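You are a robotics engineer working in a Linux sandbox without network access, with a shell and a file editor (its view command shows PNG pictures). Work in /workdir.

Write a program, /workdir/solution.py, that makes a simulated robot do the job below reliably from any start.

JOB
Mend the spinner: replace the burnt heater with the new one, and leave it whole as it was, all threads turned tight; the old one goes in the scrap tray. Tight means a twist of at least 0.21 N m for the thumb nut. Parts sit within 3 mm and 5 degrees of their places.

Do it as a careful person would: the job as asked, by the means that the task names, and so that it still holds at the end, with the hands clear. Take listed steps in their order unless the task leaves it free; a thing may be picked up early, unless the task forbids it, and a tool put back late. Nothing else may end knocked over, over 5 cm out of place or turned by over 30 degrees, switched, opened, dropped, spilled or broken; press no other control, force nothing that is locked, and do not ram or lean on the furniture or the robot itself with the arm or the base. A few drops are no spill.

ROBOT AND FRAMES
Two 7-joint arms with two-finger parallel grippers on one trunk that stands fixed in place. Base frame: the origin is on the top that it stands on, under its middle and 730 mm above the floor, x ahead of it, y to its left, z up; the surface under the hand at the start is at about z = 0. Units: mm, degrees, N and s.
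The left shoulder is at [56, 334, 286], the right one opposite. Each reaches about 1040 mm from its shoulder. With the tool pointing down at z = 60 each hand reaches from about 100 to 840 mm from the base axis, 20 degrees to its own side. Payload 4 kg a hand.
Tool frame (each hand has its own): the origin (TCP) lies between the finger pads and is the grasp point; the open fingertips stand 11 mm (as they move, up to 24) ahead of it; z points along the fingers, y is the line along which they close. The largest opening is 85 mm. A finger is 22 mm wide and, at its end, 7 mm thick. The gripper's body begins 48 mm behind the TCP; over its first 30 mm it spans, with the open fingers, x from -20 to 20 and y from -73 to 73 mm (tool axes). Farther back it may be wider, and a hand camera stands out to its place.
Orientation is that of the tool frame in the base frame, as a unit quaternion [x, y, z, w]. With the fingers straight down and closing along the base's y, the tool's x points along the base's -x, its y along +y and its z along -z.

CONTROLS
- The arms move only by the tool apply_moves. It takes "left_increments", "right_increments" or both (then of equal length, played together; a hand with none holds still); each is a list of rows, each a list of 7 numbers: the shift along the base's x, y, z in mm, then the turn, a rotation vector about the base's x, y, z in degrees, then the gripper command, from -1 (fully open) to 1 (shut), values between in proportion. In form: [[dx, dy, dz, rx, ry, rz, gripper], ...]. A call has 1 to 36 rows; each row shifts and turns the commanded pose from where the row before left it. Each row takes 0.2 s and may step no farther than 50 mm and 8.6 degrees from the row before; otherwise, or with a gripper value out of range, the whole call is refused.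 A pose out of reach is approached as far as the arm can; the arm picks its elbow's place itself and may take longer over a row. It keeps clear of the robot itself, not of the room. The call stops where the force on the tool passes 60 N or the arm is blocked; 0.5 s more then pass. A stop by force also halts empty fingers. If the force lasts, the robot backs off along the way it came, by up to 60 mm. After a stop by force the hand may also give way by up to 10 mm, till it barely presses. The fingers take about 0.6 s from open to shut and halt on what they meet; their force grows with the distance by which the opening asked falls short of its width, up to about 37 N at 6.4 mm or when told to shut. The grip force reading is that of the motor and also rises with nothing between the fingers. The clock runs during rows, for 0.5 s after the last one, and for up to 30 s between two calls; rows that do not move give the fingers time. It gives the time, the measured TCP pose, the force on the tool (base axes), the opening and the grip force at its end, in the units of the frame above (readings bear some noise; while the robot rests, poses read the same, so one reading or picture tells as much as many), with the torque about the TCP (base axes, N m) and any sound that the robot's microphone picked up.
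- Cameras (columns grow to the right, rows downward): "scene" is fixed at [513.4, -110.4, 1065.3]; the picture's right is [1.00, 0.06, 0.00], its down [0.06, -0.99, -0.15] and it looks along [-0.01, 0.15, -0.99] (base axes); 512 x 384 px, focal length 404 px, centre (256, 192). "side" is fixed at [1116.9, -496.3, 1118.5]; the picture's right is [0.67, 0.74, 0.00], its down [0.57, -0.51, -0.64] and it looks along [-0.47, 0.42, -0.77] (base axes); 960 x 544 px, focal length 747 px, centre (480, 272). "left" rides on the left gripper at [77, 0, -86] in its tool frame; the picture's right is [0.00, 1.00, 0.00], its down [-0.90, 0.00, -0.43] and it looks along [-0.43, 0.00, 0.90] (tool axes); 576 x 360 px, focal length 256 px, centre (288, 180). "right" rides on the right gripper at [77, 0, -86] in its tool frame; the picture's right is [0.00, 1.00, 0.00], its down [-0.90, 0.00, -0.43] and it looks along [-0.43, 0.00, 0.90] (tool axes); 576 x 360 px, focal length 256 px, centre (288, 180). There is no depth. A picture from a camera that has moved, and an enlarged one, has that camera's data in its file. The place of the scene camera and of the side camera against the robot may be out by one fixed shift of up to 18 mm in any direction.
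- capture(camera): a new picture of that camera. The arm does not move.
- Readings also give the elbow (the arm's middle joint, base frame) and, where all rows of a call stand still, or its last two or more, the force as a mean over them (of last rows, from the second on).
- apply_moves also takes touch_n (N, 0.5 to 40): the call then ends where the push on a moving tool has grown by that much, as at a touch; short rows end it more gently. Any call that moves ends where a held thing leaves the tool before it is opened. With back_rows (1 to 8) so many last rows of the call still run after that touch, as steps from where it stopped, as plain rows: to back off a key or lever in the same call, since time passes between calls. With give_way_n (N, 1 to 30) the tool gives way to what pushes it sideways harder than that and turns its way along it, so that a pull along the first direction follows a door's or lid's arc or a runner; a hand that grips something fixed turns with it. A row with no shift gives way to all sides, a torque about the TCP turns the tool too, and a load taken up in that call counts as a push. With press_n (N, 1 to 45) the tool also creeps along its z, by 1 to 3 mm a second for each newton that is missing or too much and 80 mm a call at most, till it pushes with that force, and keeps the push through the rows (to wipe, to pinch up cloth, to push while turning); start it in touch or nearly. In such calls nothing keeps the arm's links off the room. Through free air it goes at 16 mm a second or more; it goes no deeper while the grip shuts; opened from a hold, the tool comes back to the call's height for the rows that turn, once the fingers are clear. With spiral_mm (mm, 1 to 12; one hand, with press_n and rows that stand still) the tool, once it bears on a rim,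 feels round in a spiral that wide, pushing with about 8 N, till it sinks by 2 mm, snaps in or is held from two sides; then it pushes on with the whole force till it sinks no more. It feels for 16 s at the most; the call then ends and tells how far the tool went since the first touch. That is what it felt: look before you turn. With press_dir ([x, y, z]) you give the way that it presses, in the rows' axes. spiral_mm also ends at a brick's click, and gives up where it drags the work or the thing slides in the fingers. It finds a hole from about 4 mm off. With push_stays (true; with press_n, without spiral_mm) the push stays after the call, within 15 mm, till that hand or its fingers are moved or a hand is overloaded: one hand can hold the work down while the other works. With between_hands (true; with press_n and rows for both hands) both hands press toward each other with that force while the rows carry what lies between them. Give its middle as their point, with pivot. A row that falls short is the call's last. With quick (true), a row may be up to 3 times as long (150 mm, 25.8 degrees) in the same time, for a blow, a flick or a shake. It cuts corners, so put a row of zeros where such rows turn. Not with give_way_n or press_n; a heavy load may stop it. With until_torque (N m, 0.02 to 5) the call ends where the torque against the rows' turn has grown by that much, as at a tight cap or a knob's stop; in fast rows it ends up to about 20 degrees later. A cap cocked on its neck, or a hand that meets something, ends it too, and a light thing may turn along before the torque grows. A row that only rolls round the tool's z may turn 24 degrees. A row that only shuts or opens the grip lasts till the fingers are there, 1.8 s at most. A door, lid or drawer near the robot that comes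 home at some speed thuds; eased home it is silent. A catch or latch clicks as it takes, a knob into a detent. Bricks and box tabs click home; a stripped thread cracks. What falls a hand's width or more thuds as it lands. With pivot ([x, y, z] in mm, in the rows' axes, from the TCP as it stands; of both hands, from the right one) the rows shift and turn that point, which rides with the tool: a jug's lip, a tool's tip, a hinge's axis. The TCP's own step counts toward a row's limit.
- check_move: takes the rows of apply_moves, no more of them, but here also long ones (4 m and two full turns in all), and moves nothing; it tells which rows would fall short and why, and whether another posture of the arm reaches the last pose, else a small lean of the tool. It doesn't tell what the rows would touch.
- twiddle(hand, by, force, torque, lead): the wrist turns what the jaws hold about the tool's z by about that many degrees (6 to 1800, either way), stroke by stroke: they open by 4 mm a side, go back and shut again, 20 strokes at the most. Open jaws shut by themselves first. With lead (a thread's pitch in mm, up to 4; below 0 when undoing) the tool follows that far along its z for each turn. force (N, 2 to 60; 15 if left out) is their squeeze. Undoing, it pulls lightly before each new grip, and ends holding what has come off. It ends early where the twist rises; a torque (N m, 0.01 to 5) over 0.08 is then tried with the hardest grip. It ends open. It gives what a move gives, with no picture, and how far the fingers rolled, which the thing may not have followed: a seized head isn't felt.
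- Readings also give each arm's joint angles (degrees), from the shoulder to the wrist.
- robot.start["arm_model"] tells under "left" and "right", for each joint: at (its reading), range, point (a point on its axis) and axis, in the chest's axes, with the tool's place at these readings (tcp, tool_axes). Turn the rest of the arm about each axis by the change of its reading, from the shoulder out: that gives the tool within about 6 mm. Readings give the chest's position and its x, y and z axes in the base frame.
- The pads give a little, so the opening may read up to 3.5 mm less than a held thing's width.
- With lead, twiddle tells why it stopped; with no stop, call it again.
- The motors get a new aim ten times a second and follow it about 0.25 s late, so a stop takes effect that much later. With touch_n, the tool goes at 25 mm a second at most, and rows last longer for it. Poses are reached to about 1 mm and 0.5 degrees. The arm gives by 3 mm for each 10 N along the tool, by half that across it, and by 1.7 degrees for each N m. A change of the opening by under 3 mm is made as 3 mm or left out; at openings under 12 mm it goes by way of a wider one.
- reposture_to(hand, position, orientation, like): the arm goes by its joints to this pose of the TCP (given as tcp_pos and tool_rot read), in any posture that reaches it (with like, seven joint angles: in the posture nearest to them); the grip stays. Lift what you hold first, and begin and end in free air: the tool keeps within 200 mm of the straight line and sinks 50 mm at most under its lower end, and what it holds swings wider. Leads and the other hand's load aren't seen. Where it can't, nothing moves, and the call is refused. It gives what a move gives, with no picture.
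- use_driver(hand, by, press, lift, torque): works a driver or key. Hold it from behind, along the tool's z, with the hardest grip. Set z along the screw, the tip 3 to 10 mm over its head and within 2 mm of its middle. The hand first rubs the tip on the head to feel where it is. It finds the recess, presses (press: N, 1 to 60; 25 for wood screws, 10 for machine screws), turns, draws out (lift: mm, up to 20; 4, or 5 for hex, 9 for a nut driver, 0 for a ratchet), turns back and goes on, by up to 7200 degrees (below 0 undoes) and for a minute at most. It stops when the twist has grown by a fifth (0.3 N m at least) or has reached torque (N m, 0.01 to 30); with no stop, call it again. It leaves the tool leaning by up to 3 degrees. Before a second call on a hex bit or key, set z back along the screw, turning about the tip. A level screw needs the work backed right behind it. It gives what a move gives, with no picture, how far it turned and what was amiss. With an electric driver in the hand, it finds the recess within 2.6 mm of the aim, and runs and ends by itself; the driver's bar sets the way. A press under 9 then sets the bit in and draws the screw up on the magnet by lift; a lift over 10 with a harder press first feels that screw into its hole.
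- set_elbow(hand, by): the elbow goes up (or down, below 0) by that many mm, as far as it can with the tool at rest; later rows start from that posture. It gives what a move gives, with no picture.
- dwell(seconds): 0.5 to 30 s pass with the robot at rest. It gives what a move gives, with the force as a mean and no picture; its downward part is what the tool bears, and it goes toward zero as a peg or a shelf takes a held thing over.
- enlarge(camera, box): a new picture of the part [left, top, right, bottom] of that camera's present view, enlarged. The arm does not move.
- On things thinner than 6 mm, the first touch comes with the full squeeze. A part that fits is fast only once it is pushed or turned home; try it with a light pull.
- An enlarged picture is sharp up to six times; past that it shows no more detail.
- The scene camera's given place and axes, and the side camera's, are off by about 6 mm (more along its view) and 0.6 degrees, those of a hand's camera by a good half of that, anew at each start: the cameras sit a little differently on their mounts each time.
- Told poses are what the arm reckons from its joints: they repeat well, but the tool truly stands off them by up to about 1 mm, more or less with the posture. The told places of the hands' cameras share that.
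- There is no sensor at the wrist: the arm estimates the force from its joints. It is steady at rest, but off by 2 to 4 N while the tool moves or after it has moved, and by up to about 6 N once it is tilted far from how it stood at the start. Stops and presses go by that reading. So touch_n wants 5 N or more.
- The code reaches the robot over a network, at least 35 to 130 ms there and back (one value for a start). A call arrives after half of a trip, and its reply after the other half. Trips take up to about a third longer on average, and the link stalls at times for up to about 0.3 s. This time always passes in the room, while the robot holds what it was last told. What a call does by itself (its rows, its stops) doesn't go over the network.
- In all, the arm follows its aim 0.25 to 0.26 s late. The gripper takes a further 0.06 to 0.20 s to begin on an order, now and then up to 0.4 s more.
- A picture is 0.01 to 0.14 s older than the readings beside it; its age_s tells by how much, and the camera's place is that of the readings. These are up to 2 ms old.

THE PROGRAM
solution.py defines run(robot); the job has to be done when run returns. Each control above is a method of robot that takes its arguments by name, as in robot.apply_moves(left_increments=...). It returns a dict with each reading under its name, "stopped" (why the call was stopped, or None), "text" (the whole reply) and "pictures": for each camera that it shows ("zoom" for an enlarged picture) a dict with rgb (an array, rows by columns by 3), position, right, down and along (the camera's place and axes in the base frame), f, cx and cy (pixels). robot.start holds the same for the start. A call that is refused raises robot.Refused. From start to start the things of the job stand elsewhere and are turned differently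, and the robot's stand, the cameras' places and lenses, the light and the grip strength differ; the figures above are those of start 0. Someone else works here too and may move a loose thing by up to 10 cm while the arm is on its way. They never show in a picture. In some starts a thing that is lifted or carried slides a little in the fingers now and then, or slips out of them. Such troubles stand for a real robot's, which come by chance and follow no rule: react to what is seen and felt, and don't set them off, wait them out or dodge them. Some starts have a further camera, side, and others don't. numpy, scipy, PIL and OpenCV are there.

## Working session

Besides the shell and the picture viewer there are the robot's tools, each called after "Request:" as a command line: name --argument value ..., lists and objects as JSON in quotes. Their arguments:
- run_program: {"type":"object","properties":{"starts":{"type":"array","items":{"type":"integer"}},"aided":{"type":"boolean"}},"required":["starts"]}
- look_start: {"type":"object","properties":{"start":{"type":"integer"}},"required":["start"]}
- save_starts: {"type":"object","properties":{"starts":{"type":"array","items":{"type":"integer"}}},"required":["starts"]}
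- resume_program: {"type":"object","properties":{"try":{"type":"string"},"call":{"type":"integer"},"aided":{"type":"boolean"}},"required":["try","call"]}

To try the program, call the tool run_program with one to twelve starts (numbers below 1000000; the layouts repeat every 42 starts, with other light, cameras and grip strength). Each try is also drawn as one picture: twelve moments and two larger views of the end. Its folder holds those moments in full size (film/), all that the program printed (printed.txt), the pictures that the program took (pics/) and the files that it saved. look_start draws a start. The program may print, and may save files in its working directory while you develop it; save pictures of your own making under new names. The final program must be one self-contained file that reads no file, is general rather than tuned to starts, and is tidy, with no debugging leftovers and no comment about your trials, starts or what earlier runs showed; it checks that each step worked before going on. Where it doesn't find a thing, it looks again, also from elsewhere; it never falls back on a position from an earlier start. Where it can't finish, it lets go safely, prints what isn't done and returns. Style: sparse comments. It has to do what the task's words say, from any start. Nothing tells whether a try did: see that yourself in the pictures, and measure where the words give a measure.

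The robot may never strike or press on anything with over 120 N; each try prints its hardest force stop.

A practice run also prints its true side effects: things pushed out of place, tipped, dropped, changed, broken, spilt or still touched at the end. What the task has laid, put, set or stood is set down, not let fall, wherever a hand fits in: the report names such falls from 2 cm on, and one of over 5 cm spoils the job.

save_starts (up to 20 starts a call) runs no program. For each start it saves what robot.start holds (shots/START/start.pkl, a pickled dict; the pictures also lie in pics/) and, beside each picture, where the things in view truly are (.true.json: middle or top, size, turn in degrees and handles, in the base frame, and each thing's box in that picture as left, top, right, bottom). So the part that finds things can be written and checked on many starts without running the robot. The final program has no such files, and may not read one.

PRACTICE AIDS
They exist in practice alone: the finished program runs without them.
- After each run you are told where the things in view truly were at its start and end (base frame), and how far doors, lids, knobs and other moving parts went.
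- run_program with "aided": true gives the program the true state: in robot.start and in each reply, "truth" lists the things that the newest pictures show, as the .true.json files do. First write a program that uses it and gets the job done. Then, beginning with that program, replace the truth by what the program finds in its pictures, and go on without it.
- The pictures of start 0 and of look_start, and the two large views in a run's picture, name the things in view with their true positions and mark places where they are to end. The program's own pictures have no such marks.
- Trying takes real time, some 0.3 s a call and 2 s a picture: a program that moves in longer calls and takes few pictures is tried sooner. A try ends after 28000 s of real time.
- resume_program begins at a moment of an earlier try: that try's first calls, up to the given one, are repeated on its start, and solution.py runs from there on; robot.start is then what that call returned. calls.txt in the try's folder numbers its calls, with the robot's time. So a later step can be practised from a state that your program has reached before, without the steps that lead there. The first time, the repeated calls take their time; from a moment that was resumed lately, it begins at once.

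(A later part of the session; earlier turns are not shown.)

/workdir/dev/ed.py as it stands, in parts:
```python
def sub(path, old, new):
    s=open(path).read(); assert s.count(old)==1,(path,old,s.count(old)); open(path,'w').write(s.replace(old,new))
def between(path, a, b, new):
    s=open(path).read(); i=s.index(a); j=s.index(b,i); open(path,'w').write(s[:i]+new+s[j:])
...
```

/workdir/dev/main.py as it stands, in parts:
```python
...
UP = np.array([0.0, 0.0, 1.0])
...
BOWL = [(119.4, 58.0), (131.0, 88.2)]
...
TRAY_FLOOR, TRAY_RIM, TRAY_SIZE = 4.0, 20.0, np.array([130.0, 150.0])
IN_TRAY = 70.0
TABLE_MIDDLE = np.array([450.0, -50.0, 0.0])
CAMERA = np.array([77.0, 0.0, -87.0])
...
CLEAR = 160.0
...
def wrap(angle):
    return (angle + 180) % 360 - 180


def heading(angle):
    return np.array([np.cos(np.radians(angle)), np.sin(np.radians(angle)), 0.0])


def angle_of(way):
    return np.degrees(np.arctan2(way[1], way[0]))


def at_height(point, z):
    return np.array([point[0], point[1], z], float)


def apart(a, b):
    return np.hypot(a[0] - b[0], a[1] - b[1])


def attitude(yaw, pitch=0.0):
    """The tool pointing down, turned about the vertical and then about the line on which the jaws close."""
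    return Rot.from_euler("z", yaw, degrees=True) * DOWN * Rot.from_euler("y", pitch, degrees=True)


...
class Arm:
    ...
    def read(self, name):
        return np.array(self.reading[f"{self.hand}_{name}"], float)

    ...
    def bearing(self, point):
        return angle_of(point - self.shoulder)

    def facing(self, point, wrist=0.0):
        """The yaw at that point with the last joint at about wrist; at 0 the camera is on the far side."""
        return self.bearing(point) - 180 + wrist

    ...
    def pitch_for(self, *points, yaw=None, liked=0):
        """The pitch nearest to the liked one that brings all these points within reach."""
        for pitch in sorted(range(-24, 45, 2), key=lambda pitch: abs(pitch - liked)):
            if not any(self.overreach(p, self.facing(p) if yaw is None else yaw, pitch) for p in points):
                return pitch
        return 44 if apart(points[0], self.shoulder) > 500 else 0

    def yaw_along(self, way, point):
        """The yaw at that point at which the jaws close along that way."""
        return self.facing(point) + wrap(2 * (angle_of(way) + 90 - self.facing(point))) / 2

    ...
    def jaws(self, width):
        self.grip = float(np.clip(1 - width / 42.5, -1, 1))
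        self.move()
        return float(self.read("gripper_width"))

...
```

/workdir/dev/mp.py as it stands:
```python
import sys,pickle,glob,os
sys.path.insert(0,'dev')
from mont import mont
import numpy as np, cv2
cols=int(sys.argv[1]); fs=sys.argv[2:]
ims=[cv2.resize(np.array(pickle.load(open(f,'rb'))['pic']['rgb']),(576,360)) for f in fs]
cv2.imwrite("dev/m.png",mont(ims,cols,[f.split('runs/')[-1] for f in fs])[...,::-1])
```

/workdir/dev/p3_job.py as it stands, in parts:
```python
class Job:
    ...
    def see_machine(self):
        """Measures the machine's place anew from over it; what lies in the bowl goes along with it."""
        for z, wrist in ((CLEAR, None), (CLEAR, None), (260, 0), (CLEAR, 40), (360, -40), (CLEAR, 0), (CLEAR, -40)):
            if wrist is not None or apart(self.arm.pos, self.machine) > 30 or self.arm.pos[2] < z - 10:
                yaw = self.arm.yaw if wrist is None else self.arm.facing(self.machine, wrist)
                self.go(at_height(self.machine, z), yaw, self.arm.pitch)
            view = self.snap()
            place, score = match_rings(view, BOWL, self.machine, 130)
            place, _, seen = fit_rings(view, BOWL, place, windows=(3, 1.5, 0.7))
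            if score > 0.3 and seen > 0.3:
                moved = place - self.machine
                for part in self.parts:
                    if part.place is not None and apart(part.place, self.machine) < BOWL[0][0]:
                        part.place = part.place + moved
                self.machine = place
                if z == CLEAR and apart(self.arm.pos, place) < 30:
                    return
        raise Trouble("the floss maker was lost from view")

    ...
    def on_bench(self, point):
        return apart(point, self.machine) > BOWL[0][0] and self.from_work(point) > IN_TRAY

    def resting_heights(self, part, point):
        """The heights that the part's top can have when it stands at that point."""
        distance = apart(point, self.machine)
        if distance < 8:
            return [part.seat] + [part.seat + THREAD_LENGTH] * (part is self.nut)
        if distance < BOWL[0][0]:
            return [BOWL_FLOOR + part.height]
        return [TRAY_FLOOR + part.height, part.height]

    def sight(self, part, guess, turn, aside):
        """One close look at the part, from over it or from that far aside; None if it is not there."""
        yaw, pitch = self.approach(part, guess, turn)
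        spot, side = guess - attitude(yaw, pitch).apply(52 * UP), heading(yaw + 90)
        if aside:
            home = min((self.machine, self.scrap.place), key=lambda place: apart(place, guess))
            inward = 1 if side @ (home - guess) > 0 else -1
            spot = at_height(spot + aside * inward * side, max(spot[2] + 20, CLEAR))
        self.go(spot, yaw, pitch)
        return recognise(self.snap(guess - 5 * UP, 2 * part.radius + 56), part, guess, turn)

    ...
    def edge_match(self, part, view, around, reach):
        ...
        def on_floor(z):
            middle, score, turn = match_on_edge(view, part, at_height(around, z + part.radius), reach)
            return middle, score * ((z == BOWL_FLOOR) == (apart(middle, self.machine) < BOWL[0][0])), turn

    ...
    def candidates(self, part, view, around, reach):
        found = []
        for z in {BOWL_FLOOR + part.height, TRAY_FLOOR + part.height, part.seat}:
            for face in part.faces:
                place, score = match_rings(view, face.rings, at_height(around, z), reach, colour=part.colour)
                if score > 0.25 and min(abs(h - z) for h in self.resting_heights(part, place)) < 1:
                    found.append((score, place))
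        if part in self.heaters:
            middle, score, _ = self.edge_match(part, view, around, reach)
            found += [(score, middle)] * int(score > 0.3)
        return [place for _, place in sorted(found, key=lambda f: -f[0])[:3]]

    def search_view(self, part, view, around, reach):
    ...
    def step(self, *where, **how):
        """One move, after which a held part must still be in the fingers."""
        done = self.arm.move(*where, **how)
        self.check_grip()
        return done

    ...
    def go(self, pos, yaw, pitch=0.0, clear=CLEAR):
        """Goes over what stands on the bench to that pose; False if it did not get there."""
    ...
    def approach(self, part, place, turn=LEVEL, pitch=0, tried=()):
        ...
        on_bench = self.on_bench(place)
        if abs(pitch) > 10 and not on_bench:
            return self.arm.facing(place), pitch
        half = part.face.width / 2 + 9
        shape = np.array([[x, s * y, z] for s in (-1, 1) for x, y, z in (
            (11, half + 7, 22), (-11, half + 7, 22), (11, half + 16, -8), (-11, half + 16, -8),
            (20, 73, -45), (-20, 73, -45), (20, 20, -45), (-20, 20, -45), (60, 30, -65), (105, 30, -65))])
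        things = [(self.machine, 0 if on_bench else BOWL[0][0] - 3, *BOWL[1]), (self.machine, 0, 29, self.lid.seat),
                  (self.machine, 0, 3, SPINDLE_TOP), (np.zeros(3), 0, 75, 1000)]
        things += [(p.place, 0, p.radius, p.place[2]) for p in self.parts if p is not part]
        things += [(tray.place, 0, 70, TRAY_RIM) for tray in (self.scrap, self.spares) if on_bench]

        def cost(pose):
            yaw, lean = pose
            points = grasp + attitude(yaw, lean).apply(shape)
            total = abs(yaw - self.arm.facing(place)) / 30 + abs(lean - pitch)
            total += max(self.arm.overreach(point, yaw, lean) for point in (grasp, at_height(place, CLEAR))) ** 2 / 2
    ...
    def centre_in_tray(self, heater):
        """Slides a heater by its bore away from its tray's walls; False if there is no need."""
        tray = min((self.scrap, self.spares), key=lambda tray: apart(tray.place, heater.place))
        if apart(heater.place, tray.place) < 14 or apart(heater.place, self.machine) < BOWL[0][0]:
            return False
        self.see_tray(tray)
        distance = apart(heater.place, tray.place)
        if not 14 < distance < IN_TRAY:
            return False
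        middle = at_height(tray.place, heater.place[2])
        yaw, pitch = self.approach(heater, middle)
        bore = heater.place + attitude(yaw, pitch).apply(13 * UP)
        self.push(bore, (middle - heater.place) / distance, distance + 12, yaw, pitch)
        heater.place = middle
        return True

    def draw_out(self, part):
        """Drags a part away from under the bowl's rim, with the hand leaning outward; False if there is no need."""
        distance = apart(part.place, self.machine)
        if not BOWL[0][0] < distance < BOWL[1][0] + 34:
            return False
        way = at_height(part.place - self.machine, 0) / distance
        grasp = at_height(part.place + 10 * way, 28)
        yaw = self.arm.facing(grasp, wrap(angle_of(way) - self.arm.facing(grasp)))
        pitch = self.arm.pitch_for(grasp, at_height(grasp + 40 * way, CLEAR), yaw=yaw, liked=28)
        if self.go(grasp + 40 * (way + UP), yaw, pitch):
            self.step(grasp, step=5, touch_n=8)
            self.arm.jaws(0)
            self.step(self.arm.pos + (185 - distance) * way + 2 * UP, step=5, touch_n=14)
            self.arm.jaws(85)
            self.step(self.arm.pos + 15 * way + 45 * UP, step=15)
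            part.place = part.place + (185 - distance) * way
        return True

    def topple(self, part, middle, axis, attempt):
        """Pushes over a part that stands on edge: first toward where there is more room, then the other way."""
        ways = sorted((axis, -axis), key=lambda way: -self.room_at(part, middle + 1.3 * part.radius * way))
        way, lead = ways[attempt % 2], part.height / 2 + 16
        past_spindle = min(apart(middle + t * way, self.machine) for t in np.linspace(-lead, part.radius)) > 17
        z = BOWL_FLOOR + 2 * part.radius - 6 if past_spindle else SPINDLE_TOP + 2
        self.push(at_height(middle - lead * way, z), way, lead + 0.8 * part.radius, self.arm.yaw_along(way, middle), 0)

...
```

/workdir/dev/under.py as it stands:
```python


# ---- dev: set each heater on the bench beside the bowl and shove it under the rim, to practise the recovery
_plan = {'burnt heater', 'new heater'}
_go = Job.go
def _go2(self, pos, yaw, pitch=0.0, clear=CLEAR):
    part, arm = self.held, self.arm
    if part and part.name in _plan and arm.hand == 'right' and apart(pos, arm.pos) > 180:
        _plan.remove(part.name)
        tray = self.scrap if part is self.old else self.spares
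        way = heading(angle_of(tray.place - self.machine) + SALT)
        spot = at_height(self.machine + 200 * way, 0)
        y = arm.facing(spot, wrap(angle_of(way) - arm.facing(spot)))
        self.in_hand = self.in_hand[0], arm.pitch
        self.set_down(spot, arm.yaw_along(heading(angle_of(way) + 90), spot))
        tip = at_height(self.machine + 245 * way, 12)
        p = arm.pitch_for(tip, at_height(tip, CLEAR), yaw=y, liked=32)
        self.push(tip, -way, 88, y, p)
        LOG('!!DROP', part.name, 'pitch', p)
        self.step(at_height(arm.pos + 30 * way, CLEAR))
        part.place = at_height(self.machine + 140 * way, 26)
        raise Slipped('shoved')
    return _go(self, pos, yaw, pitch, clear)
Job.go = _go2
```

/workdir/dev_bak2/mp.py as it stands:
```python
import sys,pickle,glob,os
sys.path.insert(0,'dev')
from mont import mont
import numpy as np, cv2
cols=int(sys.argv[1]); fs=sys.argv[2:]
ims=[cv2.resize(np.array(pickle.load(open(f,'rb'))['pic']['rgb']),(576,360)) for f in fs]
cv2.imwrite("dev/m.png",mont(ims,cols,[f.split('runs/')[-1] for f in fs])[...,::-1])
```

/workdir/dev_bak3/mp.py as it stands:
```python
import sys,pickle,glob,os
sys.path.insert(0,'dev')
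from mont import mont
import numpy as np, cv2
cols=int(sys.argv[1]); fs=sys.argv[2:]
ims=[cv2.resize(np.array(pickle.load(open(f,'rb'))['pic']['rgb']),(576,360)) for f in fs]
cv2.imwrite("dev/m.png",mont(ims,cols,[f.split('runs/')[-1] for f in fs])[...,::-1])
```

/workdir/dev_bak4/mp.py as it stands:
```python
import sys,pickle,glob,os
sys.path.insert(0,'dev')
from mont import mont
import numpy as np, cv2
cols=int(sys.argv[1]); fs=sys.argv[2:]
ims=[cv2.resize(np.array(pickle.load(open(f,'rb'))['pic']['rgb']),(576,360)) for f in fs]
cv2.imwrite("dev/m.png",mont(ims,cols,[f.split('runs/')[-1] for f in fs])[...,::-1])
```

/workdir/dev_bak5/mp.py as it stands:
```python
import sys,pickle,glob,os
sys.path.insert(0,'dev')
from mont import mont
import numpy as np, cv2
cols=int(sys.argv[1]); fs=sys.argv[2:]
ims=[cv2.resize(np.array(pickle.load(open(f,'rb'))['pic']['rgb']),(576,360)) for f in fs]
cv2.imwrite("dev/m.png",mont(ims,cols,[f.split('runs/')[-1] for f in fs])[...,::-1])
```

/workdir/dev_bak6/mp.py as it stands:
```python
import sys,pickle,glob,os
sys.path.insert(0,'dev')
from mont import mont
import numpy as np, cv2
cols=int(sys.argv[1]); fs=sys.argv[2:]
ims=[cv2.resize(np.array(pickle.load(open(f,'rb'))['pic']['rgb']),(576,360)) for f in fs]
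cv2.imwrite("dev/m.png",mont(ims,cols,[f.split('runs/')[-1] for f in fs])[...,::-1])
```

```bash
cd /workdir && sed -n 70,390p dev/p1_vision.py
```

```text
class Tray:
    """Its place is the middle of its floor."""
    name: str
    colour: tuple
    place: np.ndarray = None


Sight = namedtuple("Sight", "view face place turn")


class Trouble(Exception):
    pass


class Slipped(Trouble):
    pass


def wrap(angle):
    return (angle + 180) % 360 - 180


def heading(angle):
    return np.array([np.cos(np.radians(angle)), np.sin(np.radians(angle)), 0.0])


def angle_of(way):
    return np.degrees(np.arctan2(way[1], way[0]))


def at_height(point, z):
    return np.array([point[0], point[1], z], float)


def apart(a, b):
    return np.hypot(a[0] - b[0], a[1] - b[1])


def attitude(yaw, pitch=0.0):
    """The tool pointing down, turned about the vertical and then about the line on which the jaws close."""
    return Rot.from_euler("z", yaw, degrees=True) * DOWN * Rot.from_euler("y", pitch, degrees=True)


TILTS = [Rot.from_rotvec(tilt * heading(a), degrees=True) for tilt in range(12, 61, 12) for a in range(0, 360, 30)]


def tilt_of(turn):
    return np.degrees(np.arccos(np.clip(turn.apply(UP)[2], -1, 1)))


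def has_colour(rgb, colour):
    (h0, h1), (s0, s1), (v0, v1) = colour
    h, s, v = cv2.cvtColor(rgb, cv2.COLOR_RGB2HSV).astype(int).transpose(2, 0, 1)
    return ((2 * h - h0) % 360 <= h1 - h0) & (s >= s0) & (s <= s1) & (v >= v0) & (v <= v1)


def outlines(mask):
    return cv2.findContours(mask, cv2.RETR_EXTERNAL, cv2.CHAIN_APPROX_SIMPLE)[0]


class View:
    """A picture and its camera. The mount corrects the told pose: a shift and a turn in the camera's axes."""

    def __init__(self, picture, mount=np.zeros(6), shift=np.zeros(3)):
        self.rgb = np.ascontiguousarray(picture["rgb"], np.uint8)
        self.lab = cv2.cvtColor(self.rgb, cv2.COLOR_RGB2LAB).astype(np.float32)
        self.told_place = np.array(picture["position"], float)
        self.told_axes = np.array([picture[k] for k in ("right", "down", "along")], float)
        self.f, self.centre = picture["f"], np.array([picture["cx"], picture["cy"]]) - 0.5
        self.correct(mount, shift)

    def correct(self, mount, shift):
        self.place = self.told_place + mount[:3] @ self.told_axes - shift
        self.axes = Rot.from_rotvec(mount[3:], degrees=True).as_matrix() @ self.told_axes
        self.tool_rot = Rot.from_matrix(self.told_axes.T @ CAMERA_AXES)
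        self.tool_pos = self.told_place - self.tool_rot.apply(CAMERA) - shift

    def project(self, points):
        c = (points - self.place) @ self.axes.T
        return self.f * c[..., :2] / np.maximum(c[..., 2:], 1.0) + self.centre

    def pixel_size(self, point):
        return max((point - self.place) @ self.axes[2], 30.0) / self.f

    def sample(self, image, uv):
        u, v = np.clip(uv, -9, 9999).astype(np.float32).transpose(2, 0, 1)
        inside = (u > 1) & (v > 1) & (u < image.shape[1] - 2) & (v < image.shape[0] - 2)
        return cv2.remap(image, u, v, cv2.INTER_LINEAR, borderMode=cv2.BORDER_REPLICATE), inside

    def plan(self, image, middle, cells, step, turn=LEVEL):
        """The picture laid out on a plane through middle; the first index runs along the plane's x."""
        k = np.arange(-cells, cells + 1) * step
        x, y, _ = turn.as_matrix().T
        blur = max(0.5 * step / self.pixel_size(middle), 0.5)
        grid = middle + k[:, None, None] * x + k[:, None] * y
        return self.sample(cv2.GaussianBlur(image, (0, 0), blur), self.project(grid))

    def edges(self, *where):
        """The edges in such a plan, as complex numbers: their clearness and twice the direction across them."""
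        plan, inside = self.plan(self.lab, *where)
        g = cv2.Sobel(plan, -1, 0, 1) + 1j * cv2.Sobel(plan, -1, 1, 0)
        return (g * g).sum(-1) / ((abs(g) ** 2).sum(-1) + 25.0 ** 2) * inside


def mean_over(field, weights, across=0.0):
    """For each place of a shape on the field, the mean under it; of edges, as far as they run the shape's way."""
    return fftconvolve(field, weights / weights.sum() * np.exp(-2j * across), "valid").real


def match_rings(view, rings, guess, reach, turn=LEVEL, colour=None):
    """Where, within reach of guess and in its plane, the picture's edges follow the rings best, and how well."""
    step = max(max(r for r, _ in rings) / 45, 0.6, reach / 250)
    n = int(reach / step) + 1
    score, tint = 0, 1
    for radius, height in rings:
        m = int(radius / step) + 3
        k = np.arange(-m, m + 1)
        w = (k[:, None] + 1j * k) * step
        middle = guess + turn.apply(height * UP)
        band = np.exp(-((abs(w) - radius) / step) ** 2)
        score = score + mean_over(view.edges(middle, n + m, step, turn), band, np.angle(w))
        if colour and radius == rings[0][0]:
            painted = has_colour(view.plan(view.rgb, middle, n + m, step, turn)[0], colour)
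            tint = 0.3 + 0.7 * mean_over(painted, (abs(w) < radius - 0.5) & (abs(w) > rings[1][0] + 0.5))
    score = score * tint / len(rings)
    i, j = np.unravel_index(score.argmax(), score.shape)
    return guess + turn.apply([i - n, j - n, 0]) * step, score[i, j]


def match_pose(view, rings, guess, reach, heights, turns=(LEVEL,), colour=None):
    """The best match over several heights above guess and several tilts: its place, score and tilt."""
    return max(((*match_rings(view, rings, guess + h * UP, reach, turn, colour), turn)
                for h in heights for turn in turns), key=lambda found: found[1])


def match_on_edge(view, part, guess, reach):
    """Where, within reach of guess, the part stands on edge as seen from above: its middle, score and turn."""
    step = max(reach / 150, 1.0)
    n, m = int(reach / step), int(part.radius / step) + 4
    k = np.arange(-m, m + 1)
    crown, flank = (view.edges(guess + h * part.radius * UP, n + m, step) for h in (0.85, 0.1))
    painted = has_colour(view.plan(view.rgb, guess + 0.5 * part.radius * UP, n + m, step)[0], part.colour)
    found = []
    for angle in np.radians(range(0, 180, 5)):
        w = (k[:, None] + 1j * k) * step * np.exp(-1j * angle)
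        u, v = abs(w.real) - part.height / 2, abs(w.imag) - part.radius
        rim, end, wall = np.exp(-(u / step) ** 2) * (v < 0), np.exp(-(v / step) ** 2) * (u < 0), (u < 0) & (v < 0)
        signs = [mean_over(crown, rim * (side * w.real > 0), angle) for side in (1, -1)]
        signs += [mean_over(flank, end * (side * w.imag > 0), angle + np.pi / 2) for side in (1, -1)]
        if part.colour is STEEL:
            signs += 2 * [mean_over(crown, (u < -5) & (v < -4), angle + np.pi / 2)]
        score = np.prod(np.clip(signs, 0.02, 1), axis=0) ** (1 / len(signs)) * mean_over(painted, wall)
        i, j = np.unravel_index(score.argmax(), score.shape)
        turn = Rot.from_euler("yz", [np.pi / 2, angle])
        found.append((guess + np.array([i - n, j - n, 0]) * step, score[i, j], turn))
    return max(found, key=lambda match: match[1])


def ring_points(rings, place, turn, phase=0.0):
    a = np.arange(72) * np.pi / 36 + phase
    return place + turn.apply(np.vstack([np.c_[r * np.cos(a), r * np.sin(a), np.full(len(a), h)] for r, h in rings]))


def colour_share(view, rings, place, turn, colour):
    """How much of the face between the first two rings has that colour."""
    points = ring_points([((rings[0][0] + rings[1][0]) / 2, 0.0)], place, turn)
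    return has_colour(view.sample(view.rgb, view.project(points)[None])[0], colour).mean()


def find_edges(view, rings, place, turn, window):
    """For each point of the rings: the nearest clear edge, the direction across it, and a weight."""
    size = view.pixel_size(place + turn.apply(rings[0][1] * UP))
    uv = view.project(ring_points(rings, place, turn))
    along = view.project(ring_points(rings, place, turn, 0.01)) - uv
    along /= np.linalg.norm(along, axis=1, keepdims=True) + 1e-9
    across = along[:, ::-1] * [1, -1]
    half = max(window / size, 2.0)
    s = np.arange(-np.ceil(2 * half) - 2, np.ceil(2 * half) + 3) / 2
    strips = [view.sample(view.lab, (uv + t * along)[:, None] + s[:, None] * across[:, None]) for t in (-1.5, 0, 1.5)]
    profile = sum(p for p, _ in strips) / 3
    slope = np.linalg.norm(profile[:, 3:] - profile[:, :-3], axis=-1)
    s = (s[3:] + s[:-3]) / 2
    peak = np.zeros_like(slope)
    peak[:, 1:-1] = (slope[:, 1:-1] >= slope[:, :-2]) & (slope[:, 1:-1] >= slope[:, 2:])
    merit = peak * np.sqrt(slope) * np.exp(-0.5 * (s / half) ** 2)
    i = np.clip(merit.argmax(1), 1, len(s) - 2)
    a, b, c = (slope[np.arange(len(i)), i + k] for k in (-1, 0, 1))
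    offset = s[i] + 0.25 * np.clip((a - c) / np.minimum(a - 2 * b + c, -1e-6), -1, 1)
    weight = (merit.max(1) > 0) * strips[1][1].all(1) * np.clip(b / 4 - 1, 0, 1)
    return uv + offset[:, None] * across, across * size, weight


def misfit(view, rings, place, turn, edges):
    points, across, weight = edges
    return ((view.project(ring_points(rings, place, turn)) - points) * across).sum(1) * weight


def fit_rings(view, rings, place, turn=LEVEL, free=2, windows=(2.0, 1.0, 0.5)):
    """Refines the first free ones of x, y, z and the two tilts; also gives the share of the rings that was seen."""
    def pose(values):
        p = np.r_[values, np.zeros(6 - free)]
        return place + p[:3], Rot.from_rotvec(p[3:], degrees=True) * turn

    values = np.zeros(free)
    slack = max(0.3, 0.6 * view.pixel_size(place + rings[0][1] * UP))
    for window in windows:
        edges = find_edges(view, rings, *pose(values), window)
        values = least_squares(lambda v: np.r_[misfit(view, rings, *pose(v), edges), 0.03 * v], values,
                               loss="cauchy", f_scale=max(slack, window / 3), max_nfev=20).x
    seen = (edges[2] > 0.5) & (abs(misfit(view, rings, *pose(values), edges)) < slack)
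    return *pose(values), seen.mean()


def fit_in_depth(view, rings, guess, reach, heights):
    """The best fit of level rings whose height is uncertain: the place and the share that was seen."""
    starts = [match_rings(view, rings, guess + h * UP, reach)[0] for h in heights]
    fits = [fit_rings(view, rings, start, free=3, windows=(3, 1.5, 0.8)) for start in starts]
    place, _, seen = max(fits, key=lambda fit: fit[2])
    return place, seen


def recognise(view, part, guess, turn):
    """The part near guess in a close picture: as expected, else at another height, else tilted. None if absent."""
    best, merit = None, 0.14
    searches = ([0], [turn], 0.35), (range(-12, 37, 6), [LEVEL], 0.26), (range(-8, 33, 8), TILTS, 0)
    for heights, turns, enough in searches:
        for face in part.faces:
            place, score, lean = match_pose(view, face.rings, guess, 24, heights, turns, part.colour)
            place, lean, seen = fit_rings(view, face.rings, place, lean, 5, (2.5, 1.5, 0.8, 0.5))
            if score * seen > merit and seen > 0.32 and colour_share(view, face.rings, place, lean, part.colour) > 0.4:
                best, merit = Sight(view, face, place, lean), score * seen
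        if merit > enough:
            break
    return best


def parallax(sights):
    """The widest angle between the lines of sight."""
    ways = np.array([sight.place - sight.view.place for sight in sights])
    ways /= np.linalg.norm(ways, axis=1, keepdims=True)
    return np.degrees(np.arccos(min((ways @ ways.T).min(), 1)))


def triangulate(sights):
    """The point nearest to the lines from the cameras through the places that they saw."""
    across = [np.eye(3) - np.outer(d, d) / (d @ d) for d in (sight.place - sight.view.place for sight in sights)]
    return np.linalg.solve(sum(across), sum(a @ sight.place for a, sight in zip(across, sights)))


def standing_place(sights, guess):
    """The part's place, if the sights agree that it stands level at the height of guess; else None."""
    if min(tilt_of(sight.turn) for sight in sights) > 4:
        return None
    level = []
    for view, face, _, _ in sorted(sights, key=lambda sight: np.linalg.norm(sight.view.place - guess)):
        place, _ = match_rings(view, face.rings, guess, 10)
        level.append(Sight(view, face, fit_rings(view, face.rings, place, windows=(1.5, 0.8, 0.5))[0], LEVEL))
    return level[0].place if abs(triangulate(level)[2] - guess[2]) < 3 else None


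def find_tray(view, colour, guess, reach):
    """The middle of the floor of the tray of that colour near guess, and how much it is shaped like a tray."""
    step = max(reach / 250, 1.5)
    n = int(reach / step)
    plan, inside = view.plan(view.rgb, at_height(guess, TRAY_RIM), n, step)
    mask = cv2.morphologyEx((has_colour(plan, colour) & inside).astype(np.uint8), cv2.MORPH_CLOSE, np.ones((3, 3)))
    best = guess, 0.0
    for outline in outlines(mask):
        (j, i), sides, _ = cv2.minAreaRect(outline)
        sides = np.maximum(np.sort(sides) * step, 1)
        filled = cv2.contourArea(cv2.convexHull(outline)) * step ** 2 / sides.prod()
        score = filled * np.minimum(sides / TRAY_SIZE, TRAY_SIZE / sides).prod()
        if score > best[1]:
            best = at_height(guess[:2] + (np.array([i, j]) - n) * step, TRAY_FLOOR), score
    return best


def find_patch(view, part, machine):
    """The part as a patch in the bowl: its middle and, if it stands on edge, the way of its axis."""
    def disc(size):
        return cv2.getStructuringElement(cv2.MORPH_ELLIPSE, (size, size))

    n, middle = 125, at_height(machine, BOWL_FLOOR + part.radius)
    floor = np.zeros(view.rgb.shape[:2], np.uint8)
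    cv2.fillConvexPoly(floor, view.project(ring_points([(116, BOWL[0][1])], machine, LEVEL)).astype(np.int32), 1)
    plan = view.plan(view.rgb, middle, n, 1.0)[0]
    mask = has_colour(plan, part.colour) * view.plan(floor, middle, n, 1.0)[0]
    if part.colour is STEEL:
        # The bowl is of steel as well, but has no edges beside the pedestal's.
        grey = cv2.cvtColor(plan, cv2.COLOR_RGB2GRAY)
        mask = cv2.erode(mask, disc(5)) * (cv2.morphologyEx(grey, cv2.MORPH_GRADIENT, disc(3)) > 0.1 * grey)
        cv2.circle(mask, (n, n), int(PEDESTAL_RADIUS), 0, -1)
    mask = cv2.morphologyEx(mask, cv2.MORPH_CLOSE, disc(5 if part.colour is STEEL else 13))
    for outline in sorted(outlines(cv2.morphologyEx(mask, cv2.MORPH_OPEN, disc(3))), key=cv2.contourArea)[::-1]:
        corners = cv2.boxPoints(cv2.minAreaRect(outline))[:, ::-1] - n
        short, long = sorted(np.diff(corners[:3], axis=0), key=np.linalg.norm)
        breadth, length = np.linalg.norm([short, long], axis=1)
        if 1.4 < length / part.radius < 2.7 and breadth > 0.6 * part.height:
            axis = at_height(short / breadth, 0) if breadth < 0.78 * length else None
            return middle + at_height(corners.mean(0), 0), axis
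    return None, None


def calibrate(sights, shift):
    """The camera's mount, the spindle's place and the worst disagreement, from (view, rings, place) of the machine."""
    def errors(x):
        for view, _, _ in sights:
            view.correct(x[:6], shift)
        misses = [misfit(v, rings, at_height(x[6:], 0), LEVEL, e) for (v, rings, _), e in zip(sights, edges)]
        return np.concatenate([*misses, x[:3] * 0.1, x[3:6] * 0.7])

    edges = [find_edges(view, rings, place, LEVEL, 1.0) for view, rings, place in sights]
    x = np.r_[np.zeros(6), np.mean([place[:2] for _, _, place in sights], axis=0)]
    for scale, window in ((4.0, None), (1.0, 2.0), (0.5, 0.8), (0.25, None)):
        x = least_squares(errors, x, loss="cauchy", f_scale=scale, x_scale="jac", max_nfev=30).x
        errors(x)
        if window:
            edges = [find_edges(view, rings, at_height(x[6:], 0), LEVEL, window) for view, rings, _ in sights]
    spindle = at_height(x[6:], 0)
    again = [fit_rings(view, rings, spindle) for view, rings, _ in sights]
    return x[:6], spindle, max(apart(place, spindle) if seen > 0.3 else np.inf for place, _, seen in again)
```

```bash
cd /workdir && python3 dev/mp.py 3 runs/037_start217/p02[23489]*.pkl runs/037_start217/p030*.pkl; sed -n '/!!DROP/,$p' runs/037_start217/log.txt | grep -E 'MOVED|> measure|< measure' | cut -c1-150 | head -50; sed -n '/!!DROP/,$p' runs/037_start211/log.txt | grep -E 'MOVED|> measure |< measure ' | cut -c1-150 | head -30; sed -n '/!!DROP/,$p' runs/037_start222/log.txt | grep -E 'MOVED|> measure |< measure ' | cut -c1-150 | head -30
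```

```text
    > measure burnt heater [ 403.5 -281.9   26. ]
    < measure (None, 'TRUE', (([ 394., -266.,   26.]), 0, 'age', 0))
    > measure_on_edge burnt heater [ 403.5 -281.9   26. ]
    < measure_on_edge (None, 'TRUE', [([ 394., -266.,   13.]), 0, -167.0])
    > measure burnt heater [39. 16. 30.]
     !!MOVED fruit chew bar [-278.  185.   10.] [-315.  216.   10.]
     !!MOVED fruit chew bar [-315.  216.   10.] [-355.  107.   10.]
    < measure (None, 'TRUE', (([ 394., -266.,   26.]), 0, 'age', 0))
    > measure_on_edge burnt heater [39. 16. 30.]
    < measure_on_edge (None, 'TRUE', [([ 394., -266.,   13.]), 0, -167.0])
    > measure burnt heater [153. 112.  30.]
     !!MOVED fruit chew bar [-355.  107.   10.] [-278.  185.   10.]
    < measure (None, 'TRUE', (([ 394., -266.,   26.]), 0, 'age', 0))
    > measure_on_edge burnt heater [153. 112.  30.]
    < measure_on_edge (None, 'TRUE', [([ 394., -266.,   13.]), 0, -167.0])
    > measure burnt heater [ 399.6 -276.8   30. ]
    < measure (None, 'TRUE', (([ 394., -266.,   26.]), 0, 'age', 0))
    > measure_on_edge burnt heater [ 399.6 -276.8   30. ]
    < measure_on_edge (None, 'TRUE', [([ 394., -266.,   13.]), 0, -167.0])
    > measure burnt heater [ 57. 262.  30.]
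    < measure (None, 'TRUE', (([ 394., -266.,   26.]), 0, 'age', 0))
    > measure_on_edge burnt heater [ 57. 262.  30.]
    < measure_on_edge (None, 'TRUE', [([ 394., -266.,   13.]), 0, -167.0])
    > measure burnt heater [149.4 119.2  30. ]
    < measure (None, 'TRUE', (([ 394., -266.,   26.]), 0, 'age', 0))
    > measure_on_edge burnt heater [149.4 119.2  30. ]
    < measure_on_edge (None, 'TRUE', [([ 394., -266.,   13.]), 0, -167.0])
    > measure burnt heater [151.2 117.4  30. ]
    < measure (None, 'TRUE', (([ 394., -266.,   26.]), 0, 'age', 0))
    > measure_on_edge burnt heater [151.2 117.4  30. ]
    < measure_on_edge (None, 'TRUE', [([ 394., -266.,   13.]), 0, -167.0])
    > measure burnt heater [ 396. -272.   30.]
    < measure (None, 'TRUE', (([ 394., -266.,   26.]), 0, 'age', 0))
    > measure_on_edge burnt heater [ 396. -272.   30.]
    < measure_on_edge (None, 'TRUE', [([ 394., -266.,   13.]), 0, -167.0])
    > measure burnt heater [ 394.2 -269.6   30. ]
    < measure (None, 'TRUE', (([ 394., -266.,   26.]), 0, 'age', 0))
    > measure_on_edge burnt heater [ 394.2 -269.6   30. ]
    < measure_on_edge (None, 'TRUE', [([ 394., -266.,   13.]), 0, -167.0])
    > measure burnt heater [153. 112.  30.]
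    < measure (None, 'TRUE', (([ 394., -266.,   26.]), 0, 'age', 0))
    > measure_on_edge burnt heater [153. 112.  30.]
    < measure_on_edge (None, 'TRUE', [([ 394., -266.,   13.]), 0, -167.0])
    > measure burnt heater [ 399.6 -276.8   30. ]
    < measure (None, 'TRUE', (([ 394., -266.,   26.]), 0, 'age', 0))
    > measure_on_edge burnt heater [ 399.6 -276.8   30. ]
    < measure_on_edge (None, 'TRUE', [([ 394., -266.,   13.]), 0, -167.0])
    > measure burnt heater [571.6 -48.4  26. ]
    < measure (None, 'TRUE', (([557., -39.,  26.]), 0, 'age', 0))
    > measure burnt heater [556.7 -37.8  30. ]
    < measure (None, 'TRUE', (([557., -39.,  26.]), 0, 'age', 0))
    > measure burnt heater [30.6 13.  30. ]
     !!MOVED favour box [-280.  162.   33.] [-281.  242.   33.]
     !!MOVED fruit chew bar [-228. -166.   10.] [-275. -170.   10.]
    < measure (None, 'TRUE', (([557., -39.,  26.]), 0, 'age', 0))
     !!MOVED fruit chew bar [-275. -170.   10.] [-228. -166.   10.]
     !!MOVED fruit chew bar [-228. -166.   10.] [-275. -170.   10.]
     !!MOVED favour box [-281.  242.   33.] [-280.  162.   33.]
    > measure burnt heater [583.2 -35.6  30. ]
    < measure (None, 'TRUE', (([557., -39.,  26.]), 0, 'age', 0))
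    > measure burnt heater [585. -35.  30.]
    < measure (None, 'TRUE', (([557., -39.,  26.]), 0, 'age', 0))
    > measure burnt heater [552.6 -42.8  30. ]
    < measure (None, 'TRUE', (([557., -39.,  26.]), 0, 'age', 0))
    > measure burnt heater [583.2 -35.6  30. ]
    < measure (None, 'TRUE', (([557., -39.,  26.]), 0, 'age', 0))
    > measure burnt heater [585. -35.  30.]
    < measure (None, 'TRUE', (([557., -39.,  26.]), 0, 'age', 0))
    > measure burnt heater [510.9 -67.2  26. ]
    < measure (None, 'TRUE', (([492., -63.,  26.]), 0, 'age', 0))
    > measure burnt heater [493.5 -62.8  30. ]
    < measure (None, 'TRUE', (([492., -63.,  26.]), 0, 'age', 0))
    > measure burnt heater [511.2 -73.4  30. ]
    < measure (None, 'TRUE', (([492., -63.,  26.]), 0, 'age', 0))
    > measure burnt heater [27. -8. 30.]
     !!MOVED fruit chew bar [-278. -166.   10.] [-276. -275.   10.]
     !!MOVED favour box [-330.  162.   33.] [-331.  242.   33.]
    < measure (None, 'TRUE', (([492., -63.,  26.]), 0, 'age', 0))
     !!MOVED fruit chew bar [-276. -275.   10.] [-278. -166.   10.]
    > measure burnt heater [ 93.6 166.   30. ]
     !!MOVED favour box [-331.  242.   33.] [-330.  162.   33.]
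     !!MOVED favour box [-330.  162.   33.] [-331.  242.   33.]
    < measure (None, 'TRUE', (([492., -63.,  26.]), 0, 'age', 0))
    > measure burnt heater [ 93.6 164.2  30. ]
     !!MOVED favour box [-331.  242.   33.] [-330.  162.   33.]
     !!MOVED favour box [-330.  162.   33.] [-331.  242.   33.]
    < measure (None, 'TRUE', (([492., -63.,  26.]), 0, 'age', 0))
    > measure burnt heater [511.2 -73.4  30. ]
    < measure (None, 'TRUE', (([492., -63.,  26.]), 0, 'age', 0))
```

View /workdir/dev/m.png

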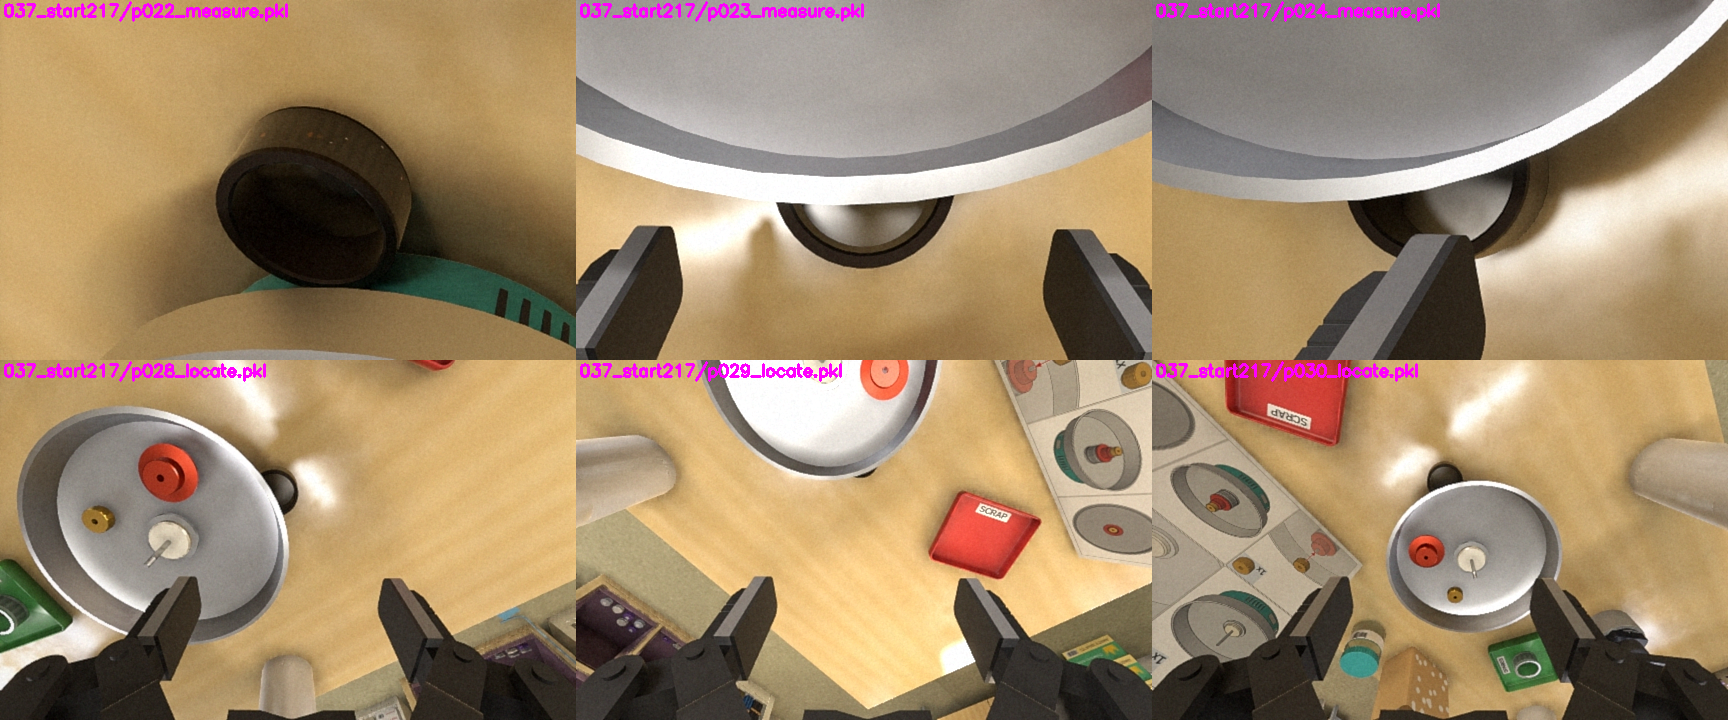

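```bash
cd /workdir && grep -n 'BOWL\[0\]\[0\]' dev/p*.py && python3 - <<'E'
exec(open('dev/ed.py').read())
sub(P,'IN_TRAY = 70.0\n','IN_BOWL, UNDER_RIM, IN_TRAY, TRUNK_RADIUS = 110.0, 165.0, 70.0, 75.0\n')
sub(J,'apart(part.place, self.machine) < BOWL[0][0]:\n                        part.place','apart(part.place, self.machine) < IN_BOWL:\n                        part.place')
sub(J,'return apart(point, self.machine) > BOWL[0][0] and','return apart(point, self.machine) > IN_BOWL and')
sub(J,'        if distance < BOWL[0][0]:\n','        if distance < IN_BOWL:\n')
sub(J,'(apart(middle, self.machine) < BOWL[0][0])','(apart(middle, self.machine) < IN_BOWL)')
sub(J,'apart(heater.place, self.machine) < BOWL[0][0]:','apart(heater.place, self.machine) < IN_BOWL:')
sub(J,'(np.zeros(3), 0, 75, 1000)','(np.zeros(3), 0, TRUNK_RADIUS, 1000)')
sub(J,'''        spot, side = guess - attitude(yaw, pitch).apply(52 * UP), heading(yaw + 90)
        if aside:
            home = min((self.machine, self.scrap.place), key=lambda place: apart(place, guess))
''','''        spot = guess - attitude(yaw, pitch).apply(52 * UP)
        if IN_BOWL < apart(guess, self.machine) < UNDER_RIM:
            outward = angle_of(guess - self.machine)
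            spot = at_height(guess + 40 * heading(outward), CLEAR)
            yaw = self.arm.facing(spot, np.clip(wrap(outward - self.arm.bearing(spot)), -150, 150))
            pitch = self.arm.pitch_for(spot, yaw=yaw)
        if aside:
            home, side = min((self.machine, self.scrap.place), key=lambda place: apart(place, guess)), heading(yaw + 90)
''')
sub(J,'''        return [place for _, place in sorted(found, key=lambda f: -f[0])[:3]]
''','''        found.sort(key=lambda match: -match[0])
        return [place for _, place in found if np.hypot(*place[:2]) > TRUNK_RADIUS + part.radius][:3]
''')
between(J,'        if not BOWL[0][0] < distance < BOWL[1][0] + 34:','    def topple','''        if not IN_BOWL < distance < UNDER_RIM:
            return False
        way = at_height(part.place - self.machine, 0) / distance
        grasp, drag = at_height(part.place + 10 * way, 28), (UNDER_RIM + 20 - distance) * way
        yaw = self.arm.yaw_along(np.cross(UP, way), grasp)
        lean = 28 * np.sign(heading(yaw) @ way)
        pitch = self.arm.pitch_for(grasp, at_height(grasp + 40 * way, CLEAR), yaw=yaw, liked=lean)
        if self.go(grasp + 40 * (way + UP), yaw, pitch):
            self.step(grasp, step=5, touch_n=8)
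            self.arm.jaws(0)
            self.step(self.arm.pos + drag + 2 * UP, step=5, touch_n=14)
            self.arm.jaws(85)
            self.step(self.arm.pos + 15 * way + 45 * UP, step=15)
            part.place = part.place + drag
        return True

''')
E
cat dev/p1_vision.py dev/p2_arm.py dev/p3_job.py > dev/main.py; awk 'length > 120 {print "long line "FNR}' dev/main.py; (cat dev/main.py dev/hooks.py dev/under.py; echo "SALT = -25") > solution.py; python3 -m py_compile solution.py
```

```text
dev/p3_job.py:132:                    if part.place is not None and apart(part.place, self.machine) < BOWL[0][0]:
dev/p3_job.py:168:        return apart(point, self.machine) > BOWL[0][0] and self.from_work(point) > IN_TRAY
dev/p3_job.py:175:        if distance < BOWL[0][0]:
dev/p3_job.py:215:            return middle, score * ((z == BOWL_FLOOR) == (apart(middle, self.machine) < BOWL[0][0])), turn
dev/p3_job.py:367:        things = [(self.machine, 0 if on_bench else BOWL[0][0] - 3, *BOWL[1]), (self.machine, 0, 29, self.lid.seat),
dev/p3_job.py:392:        return min(BOWL[0][0] - r, r - PEDESTAL_RADIUS, *others)
dev/p3_job.py:424:        if apart(heater.place, tray.place) < 14 or apart(heater.place, self.machine) < BOWL[0][0]:
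dev/p3_job.py:440:        if not BOWL[0][0] < distance < BOWL[1][0] + 34:
```

Request:
run_program --starts '[211,217,222]' --aided true

```text
start 211: the program ran to its end; ended at 942 s after 430 calls; force stops 0; side effects: none; picture: runs/038_start211/film.png
truly, at the start (base frame, mm): hire floss maker middle [443.0, 4.0, 58.0], turned -22.0 degrees; new heater middle [168.0, 55.0, 17.0], turned 9.0 degrees; spinner lid middle [443.0, 4.0, 92.0], turned -22.0 degrees; thumb nut middle [443.0, 4.0, 114.0], turned -22.0 degrees; burnt heater middle [443.0, 4.0, 71.0], turned -22.0 degrees; scrap tray top [767.0, 19.0, 4.0], turned 7.0 degrees; favour jar lid middle [400.0, 315.0, 81.0], turned -180.0 degrees; favour jar middle [400.0, 315.0, 43.0], turned -180.0 degrees; kraft party bag middle [240.0, 315.0, 59.0]
truly, at the end (base frame, mm): hire floss maker middle [443.0, 5.0, 58.0], turned -22.0 degrees; new heater middle [443.0, 4.0, 71.0], turned 10.0 degrees; spinner lid middle [443.0, 5.0, 92.0], turned -36.0 degrees; thumb nut middle [443.0, 5.0, 113.0], turned 14.0 degrees; burnt heater middle [773.0, 22.0, 17.0], turned -79.0 degrees; scrap tray top [767.0, 19.0, 4.0], turned 7.0 degrees; scrap tray middle [767.0, 19.0, 11.0], turned 7.0 degrees; floss maker leaflet middle [750.0, 298.0, 133.0], turned 4.0 degrees; favour jar lid middle [400.0, 315.0, 81.0], turned -180.0 degrees; kraft party bag middle [240.0, 315.0, 59.0]; favour jar middle [400.0, 315.0, 43.0], turned -180.0 degrees
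shoved
shoved
The spinner is mended.

start 217: the program ran to its end; ended at 1227 s after 604 calls; force stops 0; side effects: none; picture: runs/038_start217/film.png
truly, at the start (base frame, mm): hire floss maker middle [336.0, -159.0, 58.0], turned -64.0 degrees; new heater middle [149.0, 118.0, 17.0], turned -60.0 degrees; spinner lid middle [336.0, -159.0, 92.0], turned -64.0 degrees; thumb nut middle [336.0, -159.0, 114.0], turned -64.0 degrees; burnt heater middle [336.0, -159.0, 71.0], turned -64.0 degrees; scrap tray top [623.0, -368.0, 4.0], turned -10.0 degrees; favour jar lid middle [506.0, 81.0, 81.0], turned 135.0 degrees; favour jar middle [506.0, 81.0, 43.0], turned 135.0 degrees; scrap tray middle [623.0, -368.0, 11.0], turned -10.0 degrees; kraft party bag middle [392.0, 194.0, 59.0]
truly, at the end (base frame, mm): hire floss maker middle [336.0, -159.0, 58.0], turned -64.0 degrees; new heater middle [336.0, -158.0, 71.0], turned -90.0 degrees; spinner lid middle [337.0, -159.0, 92.0], turned -79.0 degrees; thumb nut middle [336.0, -159.0, 113.0], turned 116.0 degrees; burnt heater middle [624.0, -368.0, 17.0], turned -128.0 degrees; scrap tray top [624.0, -368.0, 4.0], turned -10.0 degrees; scrap tray middle [624.0, -368.0, 11.0], turned -10.0 degrees; floss maker leaflet middle [739.0, -167.0, 133.0], turned -45.0 degrees
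the thumb nut slipped out of the fingers
the thumb nut slipped out of the fingers
the lid slipped out of the fingers
the lid slipped out of the fingers
shoved
shoved
The spinner is mended.

start 222: the program ran to its end; ended at 745 s after 262 calls; force stops 0; side effects: none; picture: runs/038_start222/film.png
truly, at the start (base frame, mm): hire floss maker middle [372.0, -43.0, 58.0], turned -5.0 degrees; new heater middle [93.0, 164.0, 17.0], turned 19.0 degrees; spinner lid middle [372.0, -43.0, 92.0], turned -5.0 degrees; thumb nut middle [372.0, -43.0, 114.0], turned -5.0 degrees; burnt heater middle [372.0, -43.0, 71.0], turned -5.0 degrees; scrap tray top [743.0, 58.0, 4.0], turned 25.0 degrees; favour jar lid middle [350.0, 315.0, 81.0], turned -180.0 degrees; favour jar middle [350.0, 315.0, 43.0], turned -180.0 degrees; kraft party bag middle [190.0, 315.0, 59.0]; floss maker leaflet middle [699.0, 300.0, 133.0], turned 1.0 degrees
truly, at the end (base frame, mm): hire floss maker middle [372.0, -43.0, 58.0], turned -5.0 degrees; new heater middle [93.0, 164.0, 17.0], turned 19.0 degrees; spinner lid middle [443.0, -30.0, 62.0], turned -36.0 degrees; thumb nut middle [372.0, 34.0, 58.0], turned 136.0 degrees; burnt heater middle [492.0, -63.0, 13.0], turned -55.0 degrees; scrap tray top [743.0, 58.0, 4.0], turned 25.0 degrees; favour jar lid middle [350.0, 315.0, 81.0], turned -180.0 degrees; scrap tray middle [743.0, 58.0, 11.0], turned 25.0 degrees; kraft party bag middle [190.0, 315.0, 59.0]; favour jar middle [350.0, 315.0, 43.0], turned -180.0 degrees
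shoved
Stopped: the burnt heater was not found. Not done: put the burnt heater in the scrap tray; fit the new heater; put the lid on; screw the thumb nut tight; check the scrap tray.
```

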